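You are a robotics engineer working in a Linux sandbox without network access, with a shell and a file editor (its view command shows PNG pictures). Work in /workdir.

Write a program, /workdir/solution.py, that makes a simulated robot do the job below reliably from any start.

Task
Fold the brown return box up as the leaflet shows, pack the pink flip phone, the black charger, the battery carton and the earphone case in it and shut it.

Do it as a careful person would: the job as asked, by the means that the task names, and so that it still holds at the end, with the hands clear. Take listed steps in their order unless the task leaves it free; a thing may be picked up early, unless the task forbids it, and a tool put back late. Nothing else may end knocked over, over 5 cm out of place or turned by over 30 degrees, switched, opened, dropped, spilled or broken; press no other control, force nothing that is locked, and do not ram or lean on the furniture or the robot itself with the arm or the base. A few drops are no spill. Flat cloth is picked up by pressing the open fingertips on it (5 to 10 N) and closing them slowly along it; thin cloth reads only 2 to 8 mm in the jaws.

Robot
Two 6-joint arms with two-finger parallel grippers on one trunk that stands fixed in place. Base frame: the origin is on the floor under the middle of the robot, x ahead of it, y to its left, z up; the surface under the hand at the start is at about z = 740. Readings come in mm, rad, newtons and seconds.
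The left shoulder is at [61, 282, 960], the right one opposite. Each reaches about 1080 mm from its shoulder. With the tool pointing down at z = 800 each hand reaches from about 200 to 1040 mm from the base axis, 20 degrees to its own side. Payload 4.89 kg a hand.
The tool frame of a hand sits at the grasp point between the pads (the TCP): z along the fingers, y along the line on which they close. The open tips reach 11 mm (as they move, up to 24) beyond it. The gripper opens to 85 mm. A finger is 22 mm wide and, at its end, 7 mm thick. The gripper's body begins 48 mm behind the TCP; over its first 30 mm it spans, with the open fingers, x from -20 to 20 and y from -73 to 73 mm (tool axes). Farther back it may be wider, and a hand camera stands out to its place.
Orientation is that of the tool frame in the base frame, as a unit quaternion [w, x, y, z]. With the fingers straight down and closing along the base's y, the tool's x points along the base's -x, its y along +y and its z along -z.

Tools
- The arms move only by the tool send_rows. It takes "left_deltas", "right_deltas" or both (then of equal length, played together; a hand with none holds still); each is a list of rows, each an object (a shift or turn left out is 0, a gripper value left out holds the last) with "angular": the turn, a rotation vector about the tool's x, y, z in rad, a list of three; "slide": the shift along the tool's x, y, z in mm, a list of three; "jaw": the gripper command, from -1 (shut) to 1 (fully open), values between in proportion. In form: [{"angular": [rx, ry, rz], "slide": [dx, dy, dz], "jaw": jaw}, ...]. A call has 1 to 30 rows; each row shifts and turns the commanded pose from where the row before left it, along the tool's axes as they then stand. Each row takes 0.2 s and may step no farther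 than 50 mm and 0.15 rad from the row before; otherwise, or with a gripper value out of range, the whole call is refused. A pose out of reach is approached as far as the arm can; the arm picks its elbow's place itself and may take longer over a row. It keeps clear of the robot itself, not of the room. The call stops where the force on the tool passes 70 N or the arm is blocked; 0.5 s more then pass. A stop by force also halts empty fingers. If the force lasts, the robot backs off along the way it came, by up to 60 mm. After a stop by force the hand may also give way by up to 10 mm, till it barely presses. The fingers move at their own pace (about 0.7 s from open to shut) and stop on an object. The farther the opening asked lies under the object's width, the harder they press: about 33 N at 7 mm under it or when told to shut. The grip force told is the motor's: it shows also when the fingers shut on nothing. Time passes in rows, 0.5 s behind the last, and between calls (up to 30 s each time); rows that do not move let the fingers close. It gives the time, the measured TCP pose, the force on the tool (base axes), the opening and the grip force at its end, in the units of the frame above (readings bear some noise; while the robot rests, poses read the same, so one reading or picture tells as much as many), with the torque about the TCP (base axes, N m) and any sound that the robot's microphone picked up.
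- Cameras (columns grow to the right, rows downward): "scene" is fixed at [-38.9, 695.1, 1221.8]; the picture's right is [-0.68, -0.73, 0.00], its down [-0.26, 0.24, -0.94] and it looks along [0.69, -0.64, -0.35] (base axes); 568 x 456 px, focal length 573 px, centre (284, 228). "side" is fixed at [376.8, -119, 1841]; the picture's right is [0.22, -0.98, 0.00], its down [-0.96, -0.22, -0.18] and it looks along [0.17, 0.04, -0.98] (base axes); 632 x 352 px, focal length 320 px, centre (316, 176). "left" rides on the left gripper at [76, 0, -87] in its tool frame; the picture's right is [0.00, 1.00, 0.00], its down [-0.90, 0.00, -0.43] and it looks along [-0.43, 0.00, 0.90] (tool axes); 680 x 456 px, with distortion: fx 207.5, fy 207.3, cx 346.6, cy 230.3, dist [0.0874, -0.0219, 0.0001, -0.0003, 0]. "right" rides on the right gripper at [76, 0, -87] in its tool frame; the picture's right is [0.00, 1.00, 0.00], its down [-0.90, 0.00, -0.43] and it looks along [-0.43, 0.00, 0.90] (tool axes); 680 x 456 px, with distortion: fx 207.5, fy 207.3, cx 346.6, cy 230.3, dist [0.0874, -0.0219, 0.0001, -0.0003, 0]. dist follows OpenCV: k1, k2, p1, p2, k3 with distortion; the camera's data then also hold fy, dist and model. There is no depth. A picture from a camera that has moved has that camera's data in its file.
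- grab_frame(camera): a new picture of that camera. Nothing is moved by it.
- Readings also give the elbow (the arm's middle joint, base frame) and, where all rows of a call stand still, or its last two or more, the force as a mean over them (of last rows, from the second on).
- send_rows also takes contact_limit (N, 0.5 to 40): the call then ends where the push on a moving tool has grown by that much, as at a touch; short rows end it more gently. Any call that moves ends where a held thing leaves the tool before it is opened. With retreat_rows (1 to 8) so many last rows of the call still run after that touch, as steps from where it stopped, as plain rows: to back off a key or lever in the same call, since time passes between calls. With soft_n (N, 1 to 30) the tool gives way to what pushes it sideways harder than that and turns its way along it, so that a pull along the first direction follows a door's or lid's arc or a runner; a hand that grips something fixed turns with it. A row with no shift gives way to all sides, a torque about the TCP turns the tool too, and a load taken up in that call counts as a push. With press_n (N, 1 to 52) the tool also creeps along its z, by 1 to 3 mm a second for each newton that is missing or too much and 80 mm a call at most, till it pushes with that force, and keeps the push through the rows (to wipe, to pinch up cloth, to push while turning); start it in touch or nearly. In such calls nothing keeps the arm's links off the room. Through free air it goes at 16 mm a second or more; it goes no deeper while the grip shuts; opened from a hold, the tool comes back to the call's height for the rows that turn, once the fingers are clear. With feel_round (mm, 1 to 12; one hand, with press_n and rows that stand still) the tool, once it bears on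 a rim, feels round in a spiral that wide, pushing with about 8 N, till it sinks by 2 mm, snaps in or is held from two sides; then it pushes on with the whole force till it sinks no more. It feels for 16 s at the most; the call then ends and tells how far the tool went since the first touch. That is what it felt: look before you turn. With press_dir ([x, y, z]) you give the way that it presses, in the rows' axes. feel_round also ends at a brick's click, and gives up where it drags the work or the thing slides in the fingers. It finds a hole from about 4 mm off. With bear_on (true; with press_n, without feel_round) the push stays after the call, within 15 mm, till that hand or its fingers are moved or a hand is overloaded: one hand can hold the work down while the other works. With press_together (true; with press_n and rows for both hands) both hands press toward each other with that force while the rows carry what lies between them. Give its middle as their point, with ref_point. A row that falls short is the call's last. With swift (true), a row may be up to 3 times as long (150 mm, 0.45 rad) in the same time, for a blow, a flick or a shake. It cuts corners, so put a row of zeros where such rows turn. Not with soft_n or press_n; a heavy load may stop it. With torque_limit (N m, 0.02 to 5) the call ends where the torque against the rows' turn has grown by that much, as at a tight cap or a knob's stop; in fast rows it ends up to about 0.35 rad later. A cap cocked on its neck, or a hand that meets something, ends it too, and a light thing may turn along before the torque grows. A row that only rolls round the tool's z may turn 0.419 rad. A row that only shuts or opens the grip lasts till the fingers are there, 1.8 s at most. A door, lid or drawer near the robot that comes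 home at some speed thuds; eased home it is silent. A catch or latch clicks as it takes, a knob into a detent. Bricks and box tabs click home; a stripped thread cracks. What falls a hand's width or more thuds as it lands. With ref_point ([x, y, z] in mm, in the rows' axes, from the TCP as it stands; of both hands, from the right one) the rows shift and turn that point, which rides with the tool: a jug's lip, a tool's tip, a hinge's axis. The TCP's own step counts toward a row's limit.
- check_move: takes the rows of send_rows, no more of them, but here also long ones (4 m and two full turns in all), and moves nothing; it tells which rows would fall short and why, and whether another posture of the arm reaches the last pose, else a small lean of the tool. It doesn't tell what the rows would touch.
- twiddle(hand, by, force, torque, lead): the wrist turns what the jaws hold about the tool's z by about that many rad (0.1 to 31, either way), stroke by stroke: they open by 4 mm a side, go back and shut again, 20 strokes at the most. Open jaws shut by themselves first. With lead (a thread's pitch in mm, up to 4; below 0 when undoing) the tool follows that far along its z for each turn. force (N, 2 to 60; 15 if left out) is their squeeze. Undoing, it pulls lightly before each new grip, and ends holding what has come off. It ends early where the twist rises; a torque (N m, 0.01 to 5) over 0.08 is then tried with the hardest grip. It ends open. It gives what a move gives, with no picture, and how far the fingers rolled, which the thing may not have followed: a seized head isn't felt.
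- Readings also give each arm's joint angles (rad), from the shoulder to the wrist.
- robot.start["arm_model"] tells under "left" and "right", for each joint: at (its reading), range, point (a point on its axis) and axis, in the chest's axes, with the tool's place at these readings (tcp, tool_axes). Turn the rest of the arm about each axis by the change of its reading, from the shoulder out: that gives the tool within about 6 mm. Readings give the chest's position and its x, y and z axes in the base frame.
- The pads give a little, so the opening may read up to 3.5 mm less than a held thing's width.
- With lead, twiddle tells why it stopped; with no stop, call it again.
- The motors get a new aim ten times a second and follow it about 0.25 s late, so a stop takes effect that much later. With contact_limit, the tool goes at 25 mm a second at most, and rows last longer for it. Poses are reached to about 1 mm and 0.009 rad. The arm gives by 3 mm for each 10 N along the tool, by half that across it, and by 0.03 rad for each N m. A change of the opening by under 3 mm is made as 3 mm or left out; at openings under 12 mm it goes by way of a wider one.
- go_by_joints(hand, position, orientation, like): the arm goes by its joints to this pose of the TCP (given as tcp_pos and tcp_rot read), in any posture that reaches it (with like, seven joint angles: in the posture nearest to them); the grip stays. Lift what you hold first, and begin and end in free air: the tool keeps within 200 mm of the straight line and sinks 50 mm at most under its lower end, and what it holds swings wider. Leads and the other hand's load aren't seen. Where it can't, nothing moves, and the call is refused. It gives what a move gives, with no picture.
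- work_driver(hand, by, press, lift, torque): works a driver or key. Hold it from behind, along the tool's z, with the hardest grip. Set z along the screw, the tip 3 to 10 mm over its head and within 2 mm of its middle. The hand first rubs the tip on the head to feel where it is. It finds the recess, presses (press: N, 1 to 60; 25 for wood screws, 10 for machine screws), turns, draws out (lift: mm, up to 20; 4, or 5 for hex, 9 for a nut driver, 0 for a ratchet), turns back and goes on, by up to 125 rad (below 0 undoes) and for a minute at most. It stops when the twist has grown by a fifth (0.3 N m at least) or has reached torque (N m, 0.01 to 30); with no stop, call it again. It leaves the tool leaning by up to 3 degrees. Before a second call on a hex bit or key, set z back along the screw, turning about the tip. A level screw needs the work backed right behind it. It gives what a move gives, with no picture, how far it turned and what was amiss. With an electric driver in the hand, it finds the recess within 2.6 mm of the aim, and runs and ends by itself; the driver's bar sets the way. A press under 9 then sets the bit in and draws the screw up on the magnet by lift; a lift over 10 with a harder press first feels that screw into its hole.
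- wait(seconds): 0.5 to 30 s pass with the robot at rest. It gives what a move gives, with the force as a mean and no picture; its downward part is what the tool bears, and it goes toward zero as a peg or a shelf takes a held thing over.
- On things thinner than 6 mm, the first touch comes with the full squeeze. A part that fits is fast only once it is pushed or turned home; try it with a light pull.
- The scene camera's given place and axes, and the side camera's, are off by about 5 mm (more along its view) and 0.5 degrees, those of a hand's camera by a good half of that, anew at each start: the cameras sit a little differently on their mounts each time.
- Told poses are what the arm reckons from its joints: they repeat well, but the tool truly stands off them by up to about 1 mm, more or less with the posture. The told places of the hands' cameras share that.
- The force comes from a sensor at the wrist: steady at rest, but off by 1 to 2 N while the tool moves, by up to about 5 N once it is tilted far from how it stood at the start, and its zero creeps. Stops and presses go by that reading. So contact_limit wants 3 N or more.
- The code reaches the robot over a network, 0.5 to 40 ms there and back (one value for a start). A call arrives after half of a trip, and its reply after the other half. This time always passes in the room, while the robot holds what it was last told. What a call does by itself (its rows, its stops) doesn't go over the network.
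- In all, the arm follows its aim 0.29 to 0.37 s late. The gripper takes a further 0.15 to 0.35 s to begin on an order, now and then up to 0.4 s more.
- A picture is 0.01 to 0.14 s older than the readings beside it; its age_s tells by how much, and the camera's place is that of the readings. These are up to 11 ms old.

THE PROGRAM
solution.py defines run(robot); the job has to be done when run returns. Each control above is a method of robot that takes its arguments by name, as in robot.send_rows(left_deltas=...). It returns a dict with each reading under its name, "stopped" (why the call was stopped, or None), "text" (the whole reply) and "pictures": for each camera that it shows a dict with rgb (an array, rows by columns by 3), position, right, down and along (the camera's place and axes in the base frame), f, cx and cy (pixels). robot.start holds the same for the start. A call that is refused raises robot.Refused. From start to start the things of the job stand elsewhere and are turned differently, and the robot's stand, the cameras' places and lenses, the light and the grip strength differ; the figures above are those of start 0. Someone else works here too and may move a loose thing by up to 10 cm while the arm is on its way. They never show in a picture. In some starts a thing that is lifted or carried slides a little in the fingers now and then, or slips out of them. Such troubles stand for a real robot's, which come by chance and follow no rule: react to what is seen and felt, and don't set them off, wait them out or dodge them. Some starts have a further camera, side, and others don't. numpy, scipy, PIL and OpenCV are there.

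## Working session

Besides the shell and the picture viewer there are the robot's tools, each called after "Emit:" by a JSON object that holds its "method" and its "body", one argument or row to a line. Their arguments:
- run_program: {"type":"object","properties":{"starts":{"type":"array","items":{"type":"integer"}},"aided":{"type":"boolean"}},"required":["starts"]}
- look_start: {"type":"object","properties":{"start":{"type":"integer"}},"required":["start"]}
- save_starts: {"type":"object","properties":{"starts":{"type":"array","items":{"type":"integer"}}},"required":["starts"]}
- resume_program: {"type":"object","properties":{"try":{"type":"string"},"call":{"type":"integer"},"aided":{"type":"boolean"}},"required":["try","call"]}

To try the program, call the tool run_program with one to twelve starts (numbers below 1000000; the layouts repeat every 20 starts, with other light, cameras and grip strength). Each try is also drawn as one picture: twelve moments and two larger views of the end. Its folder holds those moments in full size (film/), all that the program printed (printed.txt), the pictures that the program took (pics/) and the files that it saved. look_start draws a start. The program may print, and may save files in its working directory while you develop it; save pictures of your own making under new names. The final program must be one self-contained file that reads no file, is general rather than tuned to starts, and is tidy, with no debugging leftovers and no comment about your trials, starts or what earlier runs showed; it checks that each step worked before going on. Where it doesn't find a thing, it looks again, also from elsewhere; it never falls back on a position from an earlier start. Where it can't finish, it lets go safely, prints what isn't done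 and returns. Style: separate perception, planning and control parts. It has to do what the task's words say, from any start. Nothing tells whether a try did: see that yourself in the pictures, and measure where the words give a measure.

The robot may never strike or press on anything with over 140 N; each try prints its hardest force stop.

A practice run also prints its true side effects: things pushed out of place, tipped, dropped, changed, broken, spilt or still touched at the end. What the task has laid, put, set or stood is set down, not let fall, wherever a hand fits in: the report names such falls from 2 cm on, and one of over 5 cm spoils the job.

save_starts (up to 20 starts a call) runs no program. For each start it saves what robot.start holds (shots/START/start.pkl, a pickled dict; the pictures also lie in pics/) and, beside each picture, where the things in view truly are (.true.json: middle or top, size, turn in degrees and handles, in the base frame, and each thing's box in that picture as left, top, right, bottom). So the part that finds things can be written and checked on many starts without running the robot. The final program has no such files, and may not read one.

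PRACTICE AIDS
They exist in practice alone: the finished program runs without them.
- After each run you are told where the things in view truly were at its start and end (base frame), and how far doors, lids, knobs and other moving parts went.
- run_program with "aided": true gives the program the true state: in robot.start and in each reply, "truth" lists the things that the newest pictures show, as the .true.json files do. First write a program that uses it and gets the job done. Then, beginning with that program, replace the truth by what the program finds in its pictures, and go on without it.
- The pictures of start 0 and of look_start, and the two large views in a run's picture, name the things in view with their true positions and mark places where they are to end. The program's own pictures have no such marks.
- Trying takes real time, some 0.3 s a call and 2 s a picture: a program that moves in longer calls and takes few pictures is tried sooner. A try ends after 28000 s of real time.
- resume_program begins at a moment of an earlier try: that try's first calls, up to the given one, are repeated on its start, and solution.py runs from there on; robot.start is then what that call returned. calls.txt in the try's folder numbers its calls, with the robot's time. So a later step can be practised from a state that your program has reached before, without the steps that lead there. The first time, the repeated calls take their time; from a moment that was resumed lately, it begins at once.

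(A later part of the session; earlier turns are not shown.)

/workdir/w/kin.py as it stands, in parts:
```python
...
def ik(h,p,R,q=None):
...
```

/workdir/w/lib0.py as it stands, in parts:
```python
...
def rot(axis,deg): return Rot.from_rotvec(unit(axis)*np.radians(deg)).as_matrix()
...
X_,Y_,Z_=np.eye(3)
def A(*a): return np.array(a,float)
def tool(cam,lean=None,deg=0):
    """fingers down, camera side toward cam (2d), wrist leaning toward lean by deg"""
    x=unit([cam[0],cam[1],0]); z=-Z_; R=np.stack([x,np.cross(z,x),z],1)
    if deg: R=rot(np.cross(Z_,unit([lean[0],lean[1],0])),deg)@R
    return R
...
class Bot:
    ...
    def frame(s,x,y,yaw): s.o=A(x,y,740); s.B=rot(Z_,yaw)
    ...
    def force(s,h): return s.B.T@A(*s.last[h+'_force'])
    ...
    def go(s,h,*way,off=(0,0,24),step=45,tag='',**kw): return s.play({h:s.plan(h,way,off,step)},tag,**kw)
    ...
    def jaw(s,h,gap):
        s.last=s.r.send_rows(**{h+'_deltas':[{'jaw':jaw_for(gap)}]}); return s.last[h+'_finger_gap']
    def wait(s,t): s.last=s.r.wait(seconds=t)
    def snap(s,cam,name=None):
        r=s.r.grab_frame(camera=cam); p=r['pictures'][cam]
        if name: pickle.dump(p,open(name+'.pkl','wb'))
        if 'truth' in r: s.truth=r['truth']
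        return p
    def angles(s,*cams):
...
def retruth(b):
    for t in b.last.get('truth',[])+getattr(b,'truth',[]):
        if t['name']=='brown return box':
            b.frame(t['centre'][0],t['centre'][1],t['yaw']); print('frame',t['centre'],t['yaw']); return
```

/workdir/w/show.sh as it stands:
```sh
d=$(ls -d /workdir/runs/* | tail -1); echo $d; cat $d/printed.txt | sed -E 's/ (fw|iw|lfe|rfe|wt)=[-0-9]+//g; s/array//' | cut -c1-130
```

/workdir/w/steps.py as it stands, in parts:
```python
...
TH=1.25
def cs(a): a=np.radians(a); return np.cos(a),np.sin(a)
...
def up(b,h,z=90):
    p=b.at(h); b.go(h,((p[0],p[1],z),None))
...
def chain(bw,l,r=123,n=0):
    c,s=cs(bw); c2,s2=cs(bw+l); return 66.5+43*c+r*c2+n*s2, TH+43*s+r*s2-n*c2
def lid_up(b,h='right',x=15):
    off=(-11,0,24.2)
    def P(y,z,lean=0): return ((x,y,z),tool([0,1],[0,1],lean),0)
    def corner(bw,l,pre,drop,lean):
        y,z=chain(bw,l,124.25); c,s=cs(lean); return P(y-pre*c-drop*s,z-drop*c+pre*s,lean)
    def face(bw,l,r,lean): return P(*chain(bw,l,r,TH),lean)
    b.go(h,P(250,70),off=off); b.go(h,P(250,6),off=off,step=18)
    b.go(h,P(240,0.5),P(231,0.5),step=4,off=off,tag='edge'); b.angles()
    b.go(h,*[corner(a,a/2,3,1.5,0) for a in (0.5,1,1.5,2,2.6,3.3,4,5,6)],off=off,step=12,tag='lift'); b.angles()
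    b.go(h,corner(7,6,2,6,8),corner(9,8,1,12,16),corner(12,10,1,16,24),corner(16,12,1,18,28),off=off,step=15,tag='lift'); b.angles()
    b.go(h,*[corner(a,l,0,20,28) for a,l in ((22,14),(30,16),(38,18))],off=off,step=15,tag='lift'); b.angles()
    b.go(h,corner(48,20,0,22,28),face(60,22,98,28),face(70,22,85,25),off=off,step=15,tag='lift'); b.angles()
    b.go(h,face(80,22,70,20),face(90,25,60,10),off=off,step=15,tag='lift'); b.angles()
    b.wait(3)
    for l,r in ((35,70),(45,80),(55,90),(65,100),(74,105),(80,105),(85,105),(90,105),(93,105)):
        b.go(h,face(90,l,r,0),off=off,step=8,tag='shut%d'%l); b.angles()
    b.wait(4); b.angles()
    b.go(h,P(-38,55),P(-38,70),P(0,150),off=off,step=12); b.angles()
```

```bash
cd /workdir; cat > w/t3.py <<'EOF'
import sys; sys.path.insert(0,'w')
from kin import *
from lib0 import tool,rot,Z_
print(AM['right']['range'])
for lean in (0,10,20,28,35):
  for y in (0,-80,-200):
    best=None
    for x in range(700,1080,10):
        R=tool([1,0],[1,0],lean); p=np.array([x,y,780.])-R[:,2]*24
        q,ok=ik('right',p,R)
        if ok and q[2]>0.25: best=(x,np.round(q,2))
    print(lean,y,best)
EOF
python3 w/t3.py; grep -n "short\|reach" runs/023_start9/printed.txt | head
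```

```text
[[-2.96706, 2.96706], [-1.65806, 1.95477], [0.0, 0.0], [0.03491, 2.86234], [-1.15192, 4.76475], [-2.96706, 2.96706], [-3.05433, 3.05433]]
0 0 (870, array([ 0.3,  1.3,  0.3,  1.6,  1.6, -2.8]))
0 -80 (910, array([ 0.2,  1.3,  0.3,  1.6,  1.6, -2.9]))
0 -200 (940, array([ 0.1,  1.3,  0.4,  1.7,  1.6, -3. ]))
10 0 (820, array([ 0.3,  1.3,  0.3,  1.4,  1.5, -2.8]))
10 -80 (860, array([ 0.2,  1.3,  0.3,  1.4,  1.5, -2.9]))
10 -200 (890, array([ 0.1,  1.3,  0.4,  1.5,  1.6, -3. ]))
20 0 (770, array([ 0.3,  1.3,  0.3,  1.3,  1.5, -2.8]))
20 -80 (810, array([ 0.2,  1.3,  0.3,  1.2,  1.5, -2.9]))
20 -200 (840, array([ 0.1,  1.2,  0.4,  1.3,  1.5, -3. ]))
28 0 (730, array([ 0.3,  1.3,  0.3,  1.1,  1.4, -2.8]))
28 -80 (770, array([ 0.2,  1.3,  0.3,  1.1,  1.5, -2.9]))
28 -200 (810, array([ 0.1,  1.3,  0.3,  1.1,  1.5, -3.1]))
35 0 (700, array([0.3, 1.3, 0.3, 1. , 1.4, 3.4]))
35 -80 (730, array([0.2, 1.3, 0.4, 1.1, 1.4, 3.3]))
35 -200 (770, array([0.1, 1.3, 0.4, 1. , 1.5, 3.2]))
```

```bash
cd /workdir; python3 - <<'EOF'
s=open('/workdir/w/steps.py').read()
i=s.index("def lid_up(")
s=s[:i]+'''def hold_front(b,h='left',x=-40):
    R=tool([-1,0],[-1,0],10)
    b.go(h,((x,-63,75),R,30)); b.go(h,((x,-63,14),R,30),step=15); b.jaw(h,0); b.go(h,((x,-63,14),R),tag='pinch')
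def lid_up(b,h='right',wing=69):
    H=A(0,66.5,TH); c,s=cs(wing); R0=tool([0,-1],[1,0],90-wing)
    def W(d,a,g):
        Q=rot(X_,a); return (H+Q@(A(87.5+d*c,190,TH+d*s)-H),Q@R0,g)
    b.go(h,W(75,0,24)); b.go(h,W(14,0,24),step=15); b.jaw(h,0); b.go(h,W(14,0,0),tag='wing'); b.angles()
    b.go(h,*[W(14,a,0) for a in range(5,56,5)],step=15,tag='lift'); b.angles()
    b.wait(2); b.jaw(h,30); b.go(h,W(60,55,30),step=20); b.angles()
    R=tool([0,-1],[1,0],50); off=(11,7*np.sign(R[2,1]),24.2)
    def rod(bw,l,r,x=76.5,lean=50):
        y,z=chain(bw,l,r,TH); return ((x,y,z-14.6*max(cs(bw+l)[0],0)),tool([0,-1],[1,0],lean),0)
    b.go(h,((135,178,90),R,0),((125,178,14),R,0),off=off,step=25)
    b.go(h,((76.5,178,14),R,0),off=off,step=12,tag='under'); b.angles()
    b.go(h,*[rod(bw,l,r) for bw,l,r in((20,0,80),(30,1,78),(40,3,75),(50,5,70))],off=off,step=12,tag='rod'); b.angles()
    b.go(h,*[rod(bw,l,r) for bw,l,r in((60,7,65),(70,9,60),(80,11,55),(90,13,50))],off=off,step=12,tag='rod'); b.angles()
    b.wait(3)
    b.go(h,rod(90,25,60,70,40),rod(90,35,70,55,25),rod(90,45,80,40,10),off=off,step=12,tag='rod'); b.angles()
    b.jaw('left',30); up(b,'left',80); b.go('left',((-170,-90,120),None)); b.angles('left')
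    for l,r in ((55,90),(65,100),(74,105),(80,105),(85,105),(90,105),(94,105)):
        b.go(h,rod(90,l,r,25,0),off=off,step=8,tag='shut%d'%l); b.angles()
    b.wait(4); b.angles()
    b.go(h,((25,-38,55),None),((25,-38,70),None),((25,0,150),None),off=off,step=12); b.angles()
'''
open('/workdir/w/steps.py','w').write(s)
EOF
cat > w/e11.py <<'EOF'
def run(robot):
    b=Bot(robot); b.frame(632,-98,-85)
    up(b,'left'); hold_front(b)
    b.go('right',((140,200,120),tool([1,0])))
    b.angles('side'); retruth(b)
    lid_up(b)
    b.angles('side')
    b.wait(10); b.angles('left','right'); b.snap('left','a'); b.snap('right','b')
EOF
cat w/lib0.py w/steps.py w/e11.py > solution.py
```

```text
(no output)
```

Emit:
{"method": "resume_program", "body": {
  "try": "022_start9",
  "call": 166,
  "aided": true
}}

```text
start 9: the program ran to its end; ended at 356 s after 40 calls; force stops 0; side effects: none; picture: runs/024_start9/film.png
truly, at the start (base frame, mm): brown return box middle [629.0, -100.0, 741.0], turned -83.0 degrees; pink flip phone middle [537.0, 185.0, 749.0], turned -157.0 degrees; brown return box inside top [631.0, -100.0, 743.0], turned -83.0 degrees; black charger middle [765.0, 135.0, 751.0], turned -138.0 degrees; battery carton middle [707.0, -326.0, 748.0], turned -56.0 degrees; earphone case middle [620.0, -394.0, 750.0], turned -144.0 degrees; brown return box left back ear middle [702.0, 23.0, 741.0], turned to 0.0 degrees (shut 90.0, open 0.0); brown return box left lid wing middle [788.0, 24.0, 741.0], turned to 0.0 degrees (shut 90.0, open 0.0); brown return box left side middle [615.0, 12.0, 741.0], turned to 0.0 degrees (shut 90.0, open 0.0); brown return box right front ear middle [554.0, -224.0, 741.0], turned to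 -0.0 degrees (shut 90.0, open 0.0); brown return box right side middle [644.0, -213.0, 741.0], turned to 0.0 degrees (shut 90.0, open 0.0); brown return box left front ear middle [525.0, 0.0, 741.0], turned to -0.0 degrees (shut 90.0, open 0.0); leaflet middle [1037.0, 152.0, 873.0], turned -89.0 degrees; brown return box back wall middle [717.0, -89.0, 741.0], turned to -0.0 degrees (shut 90.0, open 0.0); blue charging lead middle [756.0, 485.0, 742.0]; brown return box right back ear middle [731.0, -201.0, 741.0], turned to 0.0 degrees (shut 90.0, open 0.0)
truly, at the end (base frame, mm): brown return box middle [370.0, 47.0, 79.0], turned -55.0 degrees; pink flip phone middle [537.0, 185.0, 749.0], turned -157.0 degrees; brown return box inside top [368.0, 46.0, 79.0], turned -55.0 degrees; black charger middle [765.0, 135.0, 751.0], turned -138.0 degrees; battery carton middle [707.0, -326.0, 748.0], turned -56.0 degrees; earphone case middle [620.0, -394.0, 750.0], turned -144.0 degrees
truly, parts that move: brown return box left back ear turns from 90 (shut) to 0 (open) degrees: 0 at the start, 0 to 101.7 on the way, 91.4 at the end; brown return box left lid wing turns from 90 (shut) to 0 (open) degrees: 0 at the start, 0 to 66.9 on the way, 66.8 at the end; brown return box left side turns from 90 (shut) to 0 (open) degrees: 0 at the start, 0 to 89.7 on the way, 89.7 at the end; brown return box right front ear turns from 90 (shut) to 0 (open) degrees: -0 at the start, -0 to -0 on the way, -0 at the end; brown return box right side turns from 90 (shut) to 0 (open) degrees: 0 at the start, 0 to 89.9 on the way, 89.9 at the end; brown return box left front ear turns from 90 (shut) to 0 (open) degrees: -0 at the start, -0 to 89.5 on the way, 89.5 at the end;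 brown return box back wall turns from 90 (shut) to 0 (open) degrees: -0 at the start, -0.1 to 91.6 on the way, 40.2 at the end; brown return box right back ear turns from 90 (shut) to 0 (open) degrees: 0 at the start, 0 to 111.9 on the way, 90.5 at the end
ray([0., 0., 2.]), -85.0, 0)
lift r [ 92.3 126.6 110.8] e [-0.2 -0.1  0.8] F [-2.   3.2 -1.7] g 3.2
  ANG 303.6 bw=50 fw=90 lbe=91 ls=90 l=5 lf=97 rbe=91 rlw=69 rs=90 wt=92 (array([ 0.9, -1.1,  3. ]), -85.0, 1)
  ANG 308.8 bw=16 fw=90 lbe=91 ls=90 l=-1 lf=97 rbe=91 rlw=69 rs=90 wt=92 (array([0., 0., 2.]), -85.0, 0)
under r [ 81.  189.2   8.7] e [-0.1  0.2 -0.1] F [-2.7  0.4  0.1] g 0.0
  ANG 313.8 bw=16 fw=90 lbe=91 ls=90 l=-1 lf=97 rbe=91 rlw=71 rs=90 wt=92 (array([0., 0., 2.]), -85.0, 0)
rod r [ 81.  146.2  77. ] e [-0.1 -0.3 -0.2] F [-2.5  2.   0.4] g 0.0
  ANG 316.5 bw=48 fw=90 lbe=91 ls=90 l=7 lf=97 rbe=91 rlw=69 rs=90 wt=92 (array([0., 0., 2.]), -85.0, 0)
rod r [80.9 68.6 88.9] e [-0.2  0.9  0.9] F [-3.   2.8  2. ] g 0.0
  ANG 318.8 bw=91 fw=90 lbe=91 ls=90 l=10 lf=97 rbe=91 rlw=69 rs=90 wt=92 (array([ 0.8, -2.1,  2. ]), -85.0, 0)
rod r [ 51.4  28.9 105.8] e [4.4 6.5 5.1] F [11.1 19.4  6.9] g 0.0
  ANG 324.6 bw=92 fw=91 llw=67 ls=90 l=29 lf=105 rbe=112 rlw=69 rs=90 wt=92 (array([ 3.4, -7.3,  4. ]), -89.0, 2)
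  ANG 328.9 bw=48 fw=89 lbe=92 lfe=90 llw=67 ls=90 l=13 lf=77 rbe=91 rlw=69 wt=90 (array([ -55.4, -116.6,    1. ]), -116.0, 0)
shut55 r [31.6  4.8 96.8] e [-0.4  0.3 -0.3] F [-0.4  1.3 -0.2] g 0.0
  ANG 330.4 bw=44 lbe=91 lfe=90 llw=67 ls=90 l=12 lf=84 rbe=91 rlw=69 wt=90 (array([ -77.7, -142.8,    1. ]), -115.0, 0)
shut65 r [ 31.5 -13.3  87.6] e [-0.4 -0.7 -0.2] F [-0.6  0.5  0.6] g 0.0
  ANG 331.8 bw=41 lbe=91 lfe=90 llw=67 ls=90 l=12 lf=86 rbe=91 rlw=69 wt=90 (array([ -92.8, -165.5,    3. ]), -118.0, 1)
shut74 r [ 31.7 -23.1  74.3] e [-0.3 -0.1 -0.3] F [-0.1  1.2  0.2] g 0.0
  ANG 333.1 bw=40 lbe=91 lfe=90 llw=67 ls=90 l=12 lf=86 rbe=90 rlw=69 wt=90 (array([-106.4, -183.4,    8. ]), -121.0, 6)
shut80 r [ 31.2 -25.3  63.5] e [-0.8  0.4 -0.4] F [-0.9  1.1 -0.5] g 0.0
  ANG 334.2  (array([-167.3, -248.4, -661. ]), -55.0, 135)
shut85 r [ 31.5 -27.3  55. ] e [-0.5 -0.4  0.2] F [-0.5  0.7  0. ] g 0.0
  ANG 335.3  (array([-167.3, -248.4, -661. ]), -55.0, 135)
shut90 r [ 31.5 -27.2  46.1] e [-0.5  0.2  0.4] F [-0.8  0.3  0. ] g 0.0
  ANG 336.4  (array([-167.3, -248.4, -661. ]), -55.0, 135)
shut94 r [ 31.5 -27.4  38.1] e [-0.5 -0.  -0.3] F [-0.1  0.8  0.6] g 0.0
  ANG 337.3  (array([-167.3, -248.4, -661. ]), -55.0, 135)
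  ANG 341.8  (array([-167.3, -248.4, -661. ]), -55.0, 135)
  ANG 344.9  (array([-167.3, -248.4, -661. ]), -55.0, 135)
  ANG 344.9  (array([-167.3, -248.4, -661. ]), -55.0, 135)
  ANG 355.5  (array([-167.3, -248.4, -661. ]), -55.0, 135)
```

```bash
bash /workdir/w/show.sh | head -22
```

```text
/workdir/runs/024_start9
pinch l [-40.8 -63.9   6. ] e [-0.8 -0.7 -8. ] F [-0.8  0.4 -0.1] g 9.2
  ANG 293.5 lbe=91 ls=90 lf=97 rbe=91 rlw=69 rs=90 (([0., 0., 2.]), -85.0, 0)
frame [632.0, -98.0, 742.0] -85.0
wing r [ 91.9 189.8  14.5] e [-0.6 -0.1  0.2] F [-2.5 -0.7  0.7] g 2.7
  ANG 300.7 lbe=91 ls=90 lf=97 rbe=91 rlw=69 rs=90 (([0., 0., 2.]), -85.0, 0)
lift r [ 92.3 126.6 110.8] e [-0.2 -0.1  0.8] F [-2.   3.2 -1.7] g 3.2
  ANG 303.6 bw=50 lbe=91 ls=90 l=5 lf=97 rbe=91 rlw=69 rs=90 (([ 0.9, -1.1,  3. ]), -85.0, 1)
  ANG 308.8 bw=16 lbe=91 ls=90 l=-1 lf=97 rbe=91 rlw=69 rs=90 (([0., 0., 2.]), -85.0, 0)
under r [ 81.  189.2   8.7] e [-0.1  0.2 -0.1] F [-2.7  0.4  0.1] g 0.0
  ANG 313.8 bw=16 lbe=91 ls=90 l=-1 lf=97 rbe=91 rlw=71 rs=90 (([0., 0., 2.]), -85.0, 0)
rod r [ 81.  146.2  77. ] e [-0.1 -0.3 -0.2] F [-2.5  2.   0.4] g 0.0
  ANG 316.5 bw=48 lbe=91 ls=90 l=7 lf=97 rbe=91 rlw=69 rs=90 (([0., 0., 2.]), -85.0, 0)
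rod r [80.9 68.6 88.9] e [-0.2  0.9  0.9] F [-3.   2.8  2. ] g 0.0
  ANG 318.8 bw=91 lbe=91 ls=90 l=10 lf=97 rbe=91 rlw=69 rs=90 (([ 0.8, -2.1,  2. ]), -85.0, 0)
rod r [ 51.4  28.9 105.8] e [4.4 6.5 5.1] F [11.1 19.4  6.9] g 0.0
  ANG 324.6 bw=92 llw=67 ls=90 l=29 lf=105 rbe=112 rlw=69 rs=90 (([ 3.4, -7.3,  4. ]), -89.0, 2)
  ANG 328.9 bw=48 lbe=92 llw=67 ls=90 l=13 lf=77 rbe=91 rlw=69 (([ -55.4, -116.6,    1. ]), -116.0, 0)
shut55 r [31.6  4.8 96.8] e [-0.4  0.3 -0.3] F [-0.4  1.3 -0.2] g 0.0
  ANG 330.4 bw=44 lbe=91 llw=67 ls=90 l=12 lf=84 rbe=91 rlw=69 (([ -77.7, -142.8,    1. ]), -115.0, 0)
shut65 r [ 31.5 -13.3  87.6] e [-0.4 -0.7 -0.2] F [-0.6  0.5  0.6] g 0.0
  ANG 331.8 bw=41 lbe=91 llw=67 ls=90 l=12 lf=86 rbe=91 rlw=69 (([ -92.8, -165.5,    3. ]), -118.0, 1)
```

```bash
cd /workdir; python3 - <<'EOF'
s=open('/workdir/w/steps.py').read()
i=s.index("def hold_front(");j=s.index("def lid_up(")
s=s[:i]+'''def hold_front(b,h='left',x=-20):
    R=tool([0,-1],[0,-1],25); off=(-11,0,19.1)
    b.go(h,((x,-62,90),R,60),off=off); b.go(h,((x,-62,54),R),step=15,off=off); b.go(h,((x,-62,39),R),step=4,off=off,tag='front')
'''+s[j:]
i=s.index("    b.go(h,rod(90,25,60,70,40)")
s=s[:i]+'''def lid_down(b,h='right'):
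    R=tool([0,-1],[1,0],50); off=(11,7*np.sign(R[2,1]),24.2)
    def rod(bw,l,r,x=60,lean=30):
        y,z=chain(bw,l,r,TH); return ((x,y,z),tool([0,-1],[1,0],lean),0)
    b.go(h,rod(90,20,65,72,45),rod(90,30,80,65,40),off=off,step=12,tag='rod'); b.angles()
    off=(11,-off[1],24.2)
    for l,r in ((40,90),(50,100),(58,100),(66,100),(74,100),(80,100),(85,100),(90,100),(95,100)):
        r=b.go(h,rod(90,l,r),off=off,step=8,tag='shut%d'%l); b.angles()
        if np.linalg.norm(b.force(h))>25: break
    b.wait(4); b.angles()
    b.go(h,((60,-33,55),None),((60,-33,70),None),((90,0,150),None),off=off,step=12); b.angles()
'''
open('/workdir/w/steps.py','w').write(s)
EOF
cat > w/e11.py <<'EOF'
def run(robot):
    b=Bot(robot); b.frame(632,-98,-85)
    up(b,'left'); hold_front(b)
    b.go('right',((140,200,120),tool([1,0])))
    b.angles('side'); retruth(b)
    lid_up(b); lid_down(b)
    b.angles('side')
    b.wait(10); b.angles('left','right'); b.snap('left','a'); b.snap('right','b')
EOF
cat w/lib0.py w/steps.py w/e11.py > solution.py
```

```text
(no output)
```

Emit:
{"method": "resume_program", "body": {
  "try": "022_start9",
  "call": 166,
  "aided": true
}}

```text
start 9: the program ran to its end; ended at 345 s after 31 calls; force stops 0; side effects: bx front is still touched; bx roll is still touched; picture: runs/025_start9/film.png
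truly, at the start (base frame, mm): brown return box middle [629.0, -100.0, 741.0], turned -83.0 degrees; pink flip phone middle [537.0, 185.0, 749.0], turned -157.0 degrees; brown return box inside top [631.0, -100.0, 743.0], turned -83.0 degrees; black charger middle [765.0, 135.0, 751.0], turned -138.0 degrees; battery carton middle [707.0, -326.0, 748.0], turned -56.0 degrees; earphone case middle [620.0, -394.0, 750.0], turned -144.0 degrees; brown return box left back ear middle [702.0, 23.0, 741.0], turned to 0.0 degrees (shut 90.0, open 0.0); brown return box left lid wing middle [788.0, 24.0, 741.0], turned to 0.0 degrees (shut 90.0, open 0.0); brown return box left side middle [615.0, 12.0, 741.0], turned to 0.0 degrees (shut 90.0, open 0.0); brown return box right front ear middle [554.0, -224.0, 741.0], turned to -0.0 degrees (shut 90.0, open 0.0); brown return box right side middle [644.0, -213.0, 741.0], turned to 0.0 degrees (shut 90.0, open 0.0); brown return box left front ear middle [525.0, 0.0, 741.0], turned to -0.0 degrees (shut 90.0, open 0.0); leaflet middle [1037.0, 152.0, 873.0], turned -89.0 degrees; brown return box back wall middle [717.0, -89.0, 741.0], turned to -0.0 degrees (shut 90.0, open 0.0); blue charging lead middle [756.0, 485.0, 742.0]; brown return box right back ear middle [731.0, -201.0, 741.0], turned to 0.0 degrees (shut 90.0, open 0.0)
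truly, at the end (base frame, mm): brown return box middle [632.0, -102.0, 742.0], turned -85.0 degrees; pink flip phone middle [537.0, 185.0, 749.0], turned -157.0 degrees; brown return box inside top [634.0, -102.0, 743.0], turned -85.0 degrees; black charger middle [765.0, 135.0, 751.0], turned -138.0 degrees; battery carton middle [707.0, -326.0, 748.0], turned -56.0 degrees; earphone case middle [620.0, -394.0, 750.0], turned -144.0 degrees; brown return box wall top middle [569.0, -108.0, 785.0], turned to 89.2 degrees (shut 90.0, open 0.0); brown return box front wall middle [565.0, -108.0, 763.0], turned to 89.3 degrees (shut 90.0, open 0.0); brown return box inner wall middle [573.0, -107.0, 763.0], turned to 89.9 degrees (shut 90.0, open 0.0); brown return box left side middle [624.0, -11.0, 763.0], turned to 89.1 degrees (shut 90.0, open 0.0); brown return box right lid wing middle [731.0, -196.0, 840.0], turned to 21.7 degrees (shut 90.0, open 0.0); brown return box lid flap middle [713.0, -95.0, 897.0], turned to 97.2 degrees (shut 90.0, open 0.0); brown return box lid middle [728.0, -94.0, 837.0], turned to 37.8 degrees (shut 90.0, open 0.0); brown return box left back ear middle [689.0, -30.0, 764.0], turned to 91.5 degrees (shut 90.0, open 0.0); brown return box right side middle [640.0, -194.0, 763.0], turned to 89.1 degrees (shut 90.0, open 0.0); brown return box right back ear middle [700.0, -164.0, 764.0], turned to 90.7 degrees (shut 90.0, open 0.0)
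truly, parts that move: brown return box left back ear turns from 90 (shut) to 0 (open) degrees: 0 at the start, 0 to 91.5 on the way, 91.5 at the end; brown return box left lid wing turns from 90 (shut) to 0 (open) degrees: 0 at the start, 0 to 66.9 on the way, 37.3 at the end; brown return box left side turns from 90 (shut) to 0 (open) degrees: 0 at the start, 0 to 89.7 on the way, 89.1 at the end; brown return box right front ear turns from 90 (shut) to 0 (open) degrees: -0 at the start, -0 to -0 on the way, -0 at the end; brown return box right side turns from 90 (shut) to 0 (open) degrees: 0 at the start, 0 to 89.9 on the way, 89.1 at the end; brown return box left front ear turns from 90 (shut) to 0 (open) degrees: -0 at the start, -0 to -0 on the way, -0 at the end; brown return box back wall turns from 90 (shut) to 0 (open) degrees: -0 at the start, -0.1 to 91.5 on the way, 50 at the end; brown return box right back ear turns from 90 (shut) to 0 (open) degrees: 0 at the start, 0 to 110.7 on the way, 90.7 at the end
front l [-29.2 -69.2  37.2] e [-9.6  0.6  7.2] F [-7.1 -1.2 29. ] g 64.4
  ANG 292.0 fw=89 lbe=91 ls=90 lf=97 rbe=91 rlw=69 rs=90 wt=92 (array([0., 0., 2.]), -85.0, 0)
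frame [632.0, -98.0, 742.0] -85.0
wing r [ 91.6 189.2  15.1] e [-0.8 -0.8  0.8] F [-5.  -0.2  1.6] g 2.7
  ANG 299.1 fw=89 lbe=91 ls=90 lf=97 rbe=91 rlw=68 rs=90 wt=92 (array([ 1. , -0.1,  2. ]), -85.0, 0)
lift r [ 93.7 126.6 111.3] e [ 1.1 -0.3  1.1] F [-1.6  3.  -1. ] g 3.2
  ANG 301.9 bw=50 fw=90 lbe=91 ls=90 l=5 lf=97 rbe=91 rlw=69 rs=90 wt=92 (array([ 2. , -0.2,  3. ]), -85.0, 1)
  ANG 307.1 bw=16 fw=89 lbe=91 ls=90 l=-1 lf=97 rbe=91 rlw=69 rs=90 wt=92 (array([ 2. , -0.2,  2. ]), -85.0, 0)
under r [ 81.9 188.5   8.7] e [ 0.8 -0.4 -0.1] F [-2.4 -0.2  0.4] g 0.0
  ANG 312.1 bw=16 fw=89 lbe=91 ls=90 l=-1 lf=97 rbe=91 rlw=74 rs=90 wt=92 (array([ 2. , -0.2,  2. ]), -85.0, 0)
rod r [ 81.4 146.5  77.1] e [ 0.3  0.2 -0.1] F [-3.4  0.8  1. ] g 0.0
  ANG 314.8 bw=46 fw=90 lbe=91 ls=90 l=7 lf=97 rbe=91 rlw=69 rs=90 wt=92 (array([ 2. , -0.2,  4. ]), -85.0, 2)
rod r [81.6 68.3 89. ] e [0.5 0.8 1. ] F [-3.6  3.3  3.2] g 0.0
  ANG 317.1 bw=91 fw=89 llw=67 ls=90 l=13 lf=97 rbe=91 rlw=69 rs=90 wt=92 (array([ 2. , -0.2,  2. ]), -85.0, 0)
rod r [ 71.1  39.2 109.8] e [0.6 0.4 0. ] F [-3.6  3.4 -0.2] g 0.0
  ANG 322.2 bw=91 fw=91 llw=67 ls=90 l=29 lf=97 rbe=93 rlw=69 rs=90 wt=92 (array([ 3. , -0.3,  7. ]), -85.0, 5)
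shut40 r [ 54.5  20.6 117.6] e [ 0.4 -0.  -0.1] F [-1.5  2.2 -0.3] g 0.0
  ANG 323.7 bw=91 fw=91 llw=67 ls=90 l=37 lf=97 rbe=93 rlw=69 rs=90 wt=92 (array([ 3. , -0.3,  5. ]), -85.0, 3)
shut50 r [ 54.3   3.8 116.2] e [0.2 1.9 3.1] F [-3.5  7.4  8.3] g 0.0
  ANG 325.0 bw=91 fw=91 llw=66 ls=90 l=44 lf=97 rbe=97 rlw=68 rs=90 wt=92 (array([ 3. , -0.3,  8. ]), -85.0, 6)
shut58 r [ 54.9   0.2 115.5] e [ 1.   6.3 13.4] F [-3.7 16.9 27. ] g 0.0
  ANG 326.1 bw=92 fw=91 llw=63 ls=89 l=44 lf=97 rbe=109 rlw=64 rs=89 wt=92 (array([ 3. , -0.3,  9. ]), -85.0, 7)
  ANG 330.6 bw=92 fw=91 llw=37 ls=89 l=55 lf=97 rbe=111 rlw=37 rs=89 wt=89 (array([ 4. , -0.3,  6. ]), -85.0, 4)
  ANG 334.3 bw=50 fw=89 lbe=92 ls=89 l=38 lf=97 rbe=91 rlw=22 rs=89 wt=89 (array([ 4. , -0.3,  2. ]), -85.0, 0)
  ANG 334.3 bw=50 fw=89 lbe=92 ls=89 l=38 lf=97 rbe=91 rlw=22 rs=89 wt=89 (array([ 4. , -0.3,  2. ]), -85.0, 0)
  ANG 344.9 bw=50 fw=89 iw=90 lbe=92 ls=89 l=38 lf=97 rbe=91 rlw=22 rs=89 wt=89 (array([ 4. , -0.3,  2. ]), -85.0, 0)
```

```bash
bash /workdir/w/show.sh | head -22
```

```text
/workdir/runs/025_start9
front l [-29.2 -69.2  37.2] e [-9.6  0.6  7.2] F [-7.1 -1.2 29. ] g 64.4
  ANG 292.0 lbe=91 ls=90 lf=97 rbe=91 rlw=69 rs=90 (([0., 0., 2.]), -85.0, 0)
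frame [632.0, -98.0, 742.0] -85.0
wing r [ 91.6 189.2  15.1] e [-0.8 -0.8  0.8] F [-5.  -0.2  1.6] g 2.7
  ANG 299.1 lbe=91 ls=90 lf=97 rbe=91 rlw=68 rs=90 (([ 1. , -0.1,  2. ]), -85.0, 0)
lift r [ 93.7 126.6 111.3] e [ 1.1 -0.3  1.1] F [-1.6  3.  -1. ] g 3.2
  ANG 301.9 bw=50 lbe=91 ls=90 l=5 lf=97 rbe=91 rlw=69 rs=90 (([ 2. , -0.2,  3. ]), -85.0, 1)
  ANG 307.1 bw=16 lbe=91 ls=90 l=-1 lf=97 rbe=91 rlw=69 rs=90 (([ 2. , -0.2,  2. ]), -85.0, 0)
under r [ 81.9 188.5   8.7] e [ 0.8 -0.4 -0.1] F [-2.4 -0.2  0.4] g 0.0
  ANG 312.1 bw=16 lbe=91 ls=90 l=-1 lf=97 rbe=91 rlw=74 rs=90 (([ 2. , -0.2,  2. ]), -85.0, 0)
rod r [ 81.4 146.5  77.1] e [ 0.3  0.2 -0.1] F [-3.4  0.8  1. ] g 0.0
  ANG 314.8 bw=46 lbe=91 ls=90 l=7 lf=97 rbe=91 rlw=69 rs=90 (([ 2. , -0.2,  4. ]), -85.0, 2)
rod r [81.6 68.3 89. ] e [0.5 0.8 1. ] F [-3.6  3.3  3.2] g 0.0
  ANG 317.1 bw=91 llw=67 ls=90 l=13 lf=97 rbe=91 rlw=69 rs=90 (([ 2. , -0.2,  2. ]), -85.0, 0)
rod r [ 71.1  39.2 109.8] e [0.6 0.4 0. ] F [-3.6  3.4 -0.2] g 0.0
  ANG 322.2 bw=91 llw=67 ls=90 l=29 lf=97 rbe=93 rlw=69 rs=90 (([ 3. , -0.3,  7. ]), -85.0, 5)
shut40 r [ 54.5  20.6 117.6] e [ 0.4 -0.  -0.1] F [-1.5  2.2 -0.3] g 0.0
  ANG 323.7 bw=91 llw=67 ls=90 l=37 lf=97 rbe=93 rlw=69 rs=90 (([ 3. , -0.3,  5. ]), -85.0, 3)
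shut50 r [ 54.3   3.8 116.2] e [0.2 1.9 3.1] F [-3.5  7.4  8.3] g 0.0
  ANG 325.0 bw=91 llw=66 ls=90 l=44 lf=97 rbe=97 rlw=68 rs=90 (([ 3. , -0.3,  8. ]), -85.0, 6)
shut58 r [ 54.9   0.2 115.5] e [ 1.   6.3 13.4] F [-3.7 16.9 27. ] g 0.0
```

```bash
cd /workdir; ls; ls w runs; cat w/lib0.py
```

```text
pics
runs
shots
solution.py
start0
w
runs:
002_start0
003_start0
004_start0
005_start0
006_start0
007_start0
008_start0
009_start0
010_start0
011_start0
012_start0
013_start0
014_start0
015_start9
016_start9
017_start9
018_start9
019_start9
020_start9
021_start9
022_start9
023_start9
024_start9
025_start9

w:
a.png
dump.py
dump2.py
e1.py
e10.py
e11.py
e2.py
e3.py
e4.py
e4b.py
e5.py
e6.py
e7.py
e8.py
e9.py
kin.py
lib0.py
m0.png
m1.png
show.sh
steps.py
t1.py
t2.py
t3.py
vis.py
import numpy as np, cv2, os, pickle, json, time
from scipy.spatial.transform import Rotation as Rot
np.set_printoptions(precision=1,suppress=True,linewidth=200)
def quat_R(q): return Rot.from_quat([q[1],q[2],q[3],q[0]]).as_matrix()
def R_quat(R):
    q=Rot.from_matrix(R).as_quat(); return [float(q[3]),float(q[0]),float(q[1]),float(q[2])]
def unit(v): v=np.array(v,float); return v/np.linalg.norm(v)
def rot(axis,deg): return Rot.from_rotvec(unit(axis)*np.radians(deg)).as_matrix()
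DOWN=np.diag([-1.,1.,-1.])
X_,Y_,Z_=np.eye(3)
def A(*a): return np.array(a,float)
def tool(cam,lean=None,deg=0):
    """fingers down, camera side toward cam (2d), wrist leaning toward lean by deg"""
    x=unit([cam[0],cam[1],0]); z=-Z_; R=np.stack([x,np.cross(z,x),z],1)
    if deg: R=rot(np.cross(Z_,unit([lean[0],lean[1],0])),deg)@R
    return R
def jaw_for(gap): return float(np.clip(gap/85*2-1,-1,1))
def reach(gap): return float(np.interp(gap,[0,20,40,60,85],[24,23.5,21.5,18,11]))
class Bot:
    def __init__(s,robot):
        s.r=robot; s.last=robot.start; s.cmd={}; s.o=np.zeros(3); s.B=np.eye(3); s.v=True
        for h in('left','right'): s.sync(h)
    def frame(s,x,y,yaw): s.o=A(x,y,740); s.B=rot(Z_,yaw)
    def sync(s,h): s.cmd[h]=s.pose(h)
    def pose(s,h): return np.array(s.last[h+'_tcp_pos'],float),quat_R(s.last[h+'_tcp_rot'])
    def at(s,h,off=(0,0,24)):
        p,R=s.pose(h); return s.B.T@(p+R@A(*off)-s.o)
    def force(s,h): return s.B.T@A(*s.last[h+'_force'])
    def plan(s,h,way,off,step):
        """way: list of (p,R[,jaw]) of tool point off, in the frame"""
        p0,R0=s.cmd[h]; out=[]; off=A(*off)
        for w in way:
            R1=R0 if w[1] is None else s.B@w[1]; q0=p0+R0@off; q1=s.o+s.B@A(*w[0])
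            rv=Rot.from_matrix(R0.T@R1).as_rotvec()
            n=int(max(1,np.ceil((np.linalg.norm(q1-q0)+np.linalg.norm(rv)*np.linalg.norm(off))/step),np.ceil(np.linalg.norm(rv)/0.14)))
            d=(q1-q0)/n
            if out and np.linalg.norm(d-dl)>14: out+=[out[-1]]*(1 if np.linalg.norm(d-dl)<35 else 2)
            dl=d
            for i in range(1,n+1):
                R=R0@Rot.from_rotvec(rv*i/n).as_matrix()
                out.append((q0+(q1-q0)*i/n-R@off,R,w[2] if len(w)>2 else None))
            p0,R0=out[-1][:2]
        return out
    def play(s,plans,tag='',**kw):
        n=max(map(len,plans.values()))
        for h,pl in plans.items(): pl+= [pl[-1]]*(n-len(pl))
        for i in range(0,n,30):
            args={}
            for h,pl in plans.items():
                p0,R0=s.cmd[h]; rows=[]
                for p,R,j in pl[i:i+30]:
                    r={'slide':(R0.T@(p-p0)).tolist(),'angular':Rot.from_matrix(R0.T@R).as_rotvec().tolist()}
                    if j is not None: r['jaw']=jaw_for(j)
                    rows.append(r); p0,R0=p,R
                args[h+'_deltas']=rows; s.cmd[h]=(p0,R0)
            s.last=s.r.send_rows(**args,**kw)
            extra=[l for l in s.last['text'].split('\n') if l.split(':')[0] not in s.last or l.startswith('sound')]
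            if extra: print('   >>',' | '.join(extra)[:400])
            if s.last['stopped'] or 'press_n' in kw:
                for h in plans: s.sync(h)
            if s.last['stopped']: break
        if s.v:
            for h in plans:
                if tag: print(f'{tag} {h[0]}',s.at(h),'e',s.B.T@(s.pose(h)[0]-s.cmd[h][0]),'F',s.force(h),'g',s.last[h+'_finger_gap'])
        return s.last
    def go(s,h,*way,off=(0,0,24),step=45,tag='',**kw): return s.play({h:s.plan(h,way,off,step)},tag,**kw)
    def both(s,L,R,off=(0,0,24),step=45,tag='',**kw): return s.play({'left':s.plan('left',L,off,step),'right':s.plan('right',R,off,step)},tag,**kw)
    def jaw(s,h,gap):
        s.last=s.r.send_rows(**{h+'_deltas':[{'jaw':jaw_for(gap)}]}); return s.last[h+'_finger_gap']
    def wait(s,t): s.last=s.r.wait(seconds=t)
    def snap(s,cam,name=None):
        r=s.r.grab_frame(camera=cam); p=r['pictures'][cam]
        if name: pickle.dump(p,open(name+'.pkl','wb'))
        if 'truth' in r: s.truth=r['truth']
        return p
    def angles(s,*cams):
        T={}
        for t in s.last.get('truth',[]): T[t['name']]=t
        for c in cams:
            s.snap(c)
            for t in s.truth: T[t['name']]=t
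        b=T.get('brown return box')
        print('  ANG',s.last['t'],' '.join(''.join(w[0] for w in n[17:].split())+'=%.0f'%t['now'] for n,t in sorted(T.items()) if 'now' in t and abs(t['now'])>0.5),b and (s.B.T@(A(*b['centre'])-s.o),b['yaw'],b['tilt']))
        return T
def retruth(b):
    for t in b.last.get('truth',[])+getattr(b,'truth',[]):
        if t['name']=='brown return box':
            b.frame(t['centre'][0],t['centre'][1],t['yaw']); print('frame',t['centre'],t['yaw']); return
```

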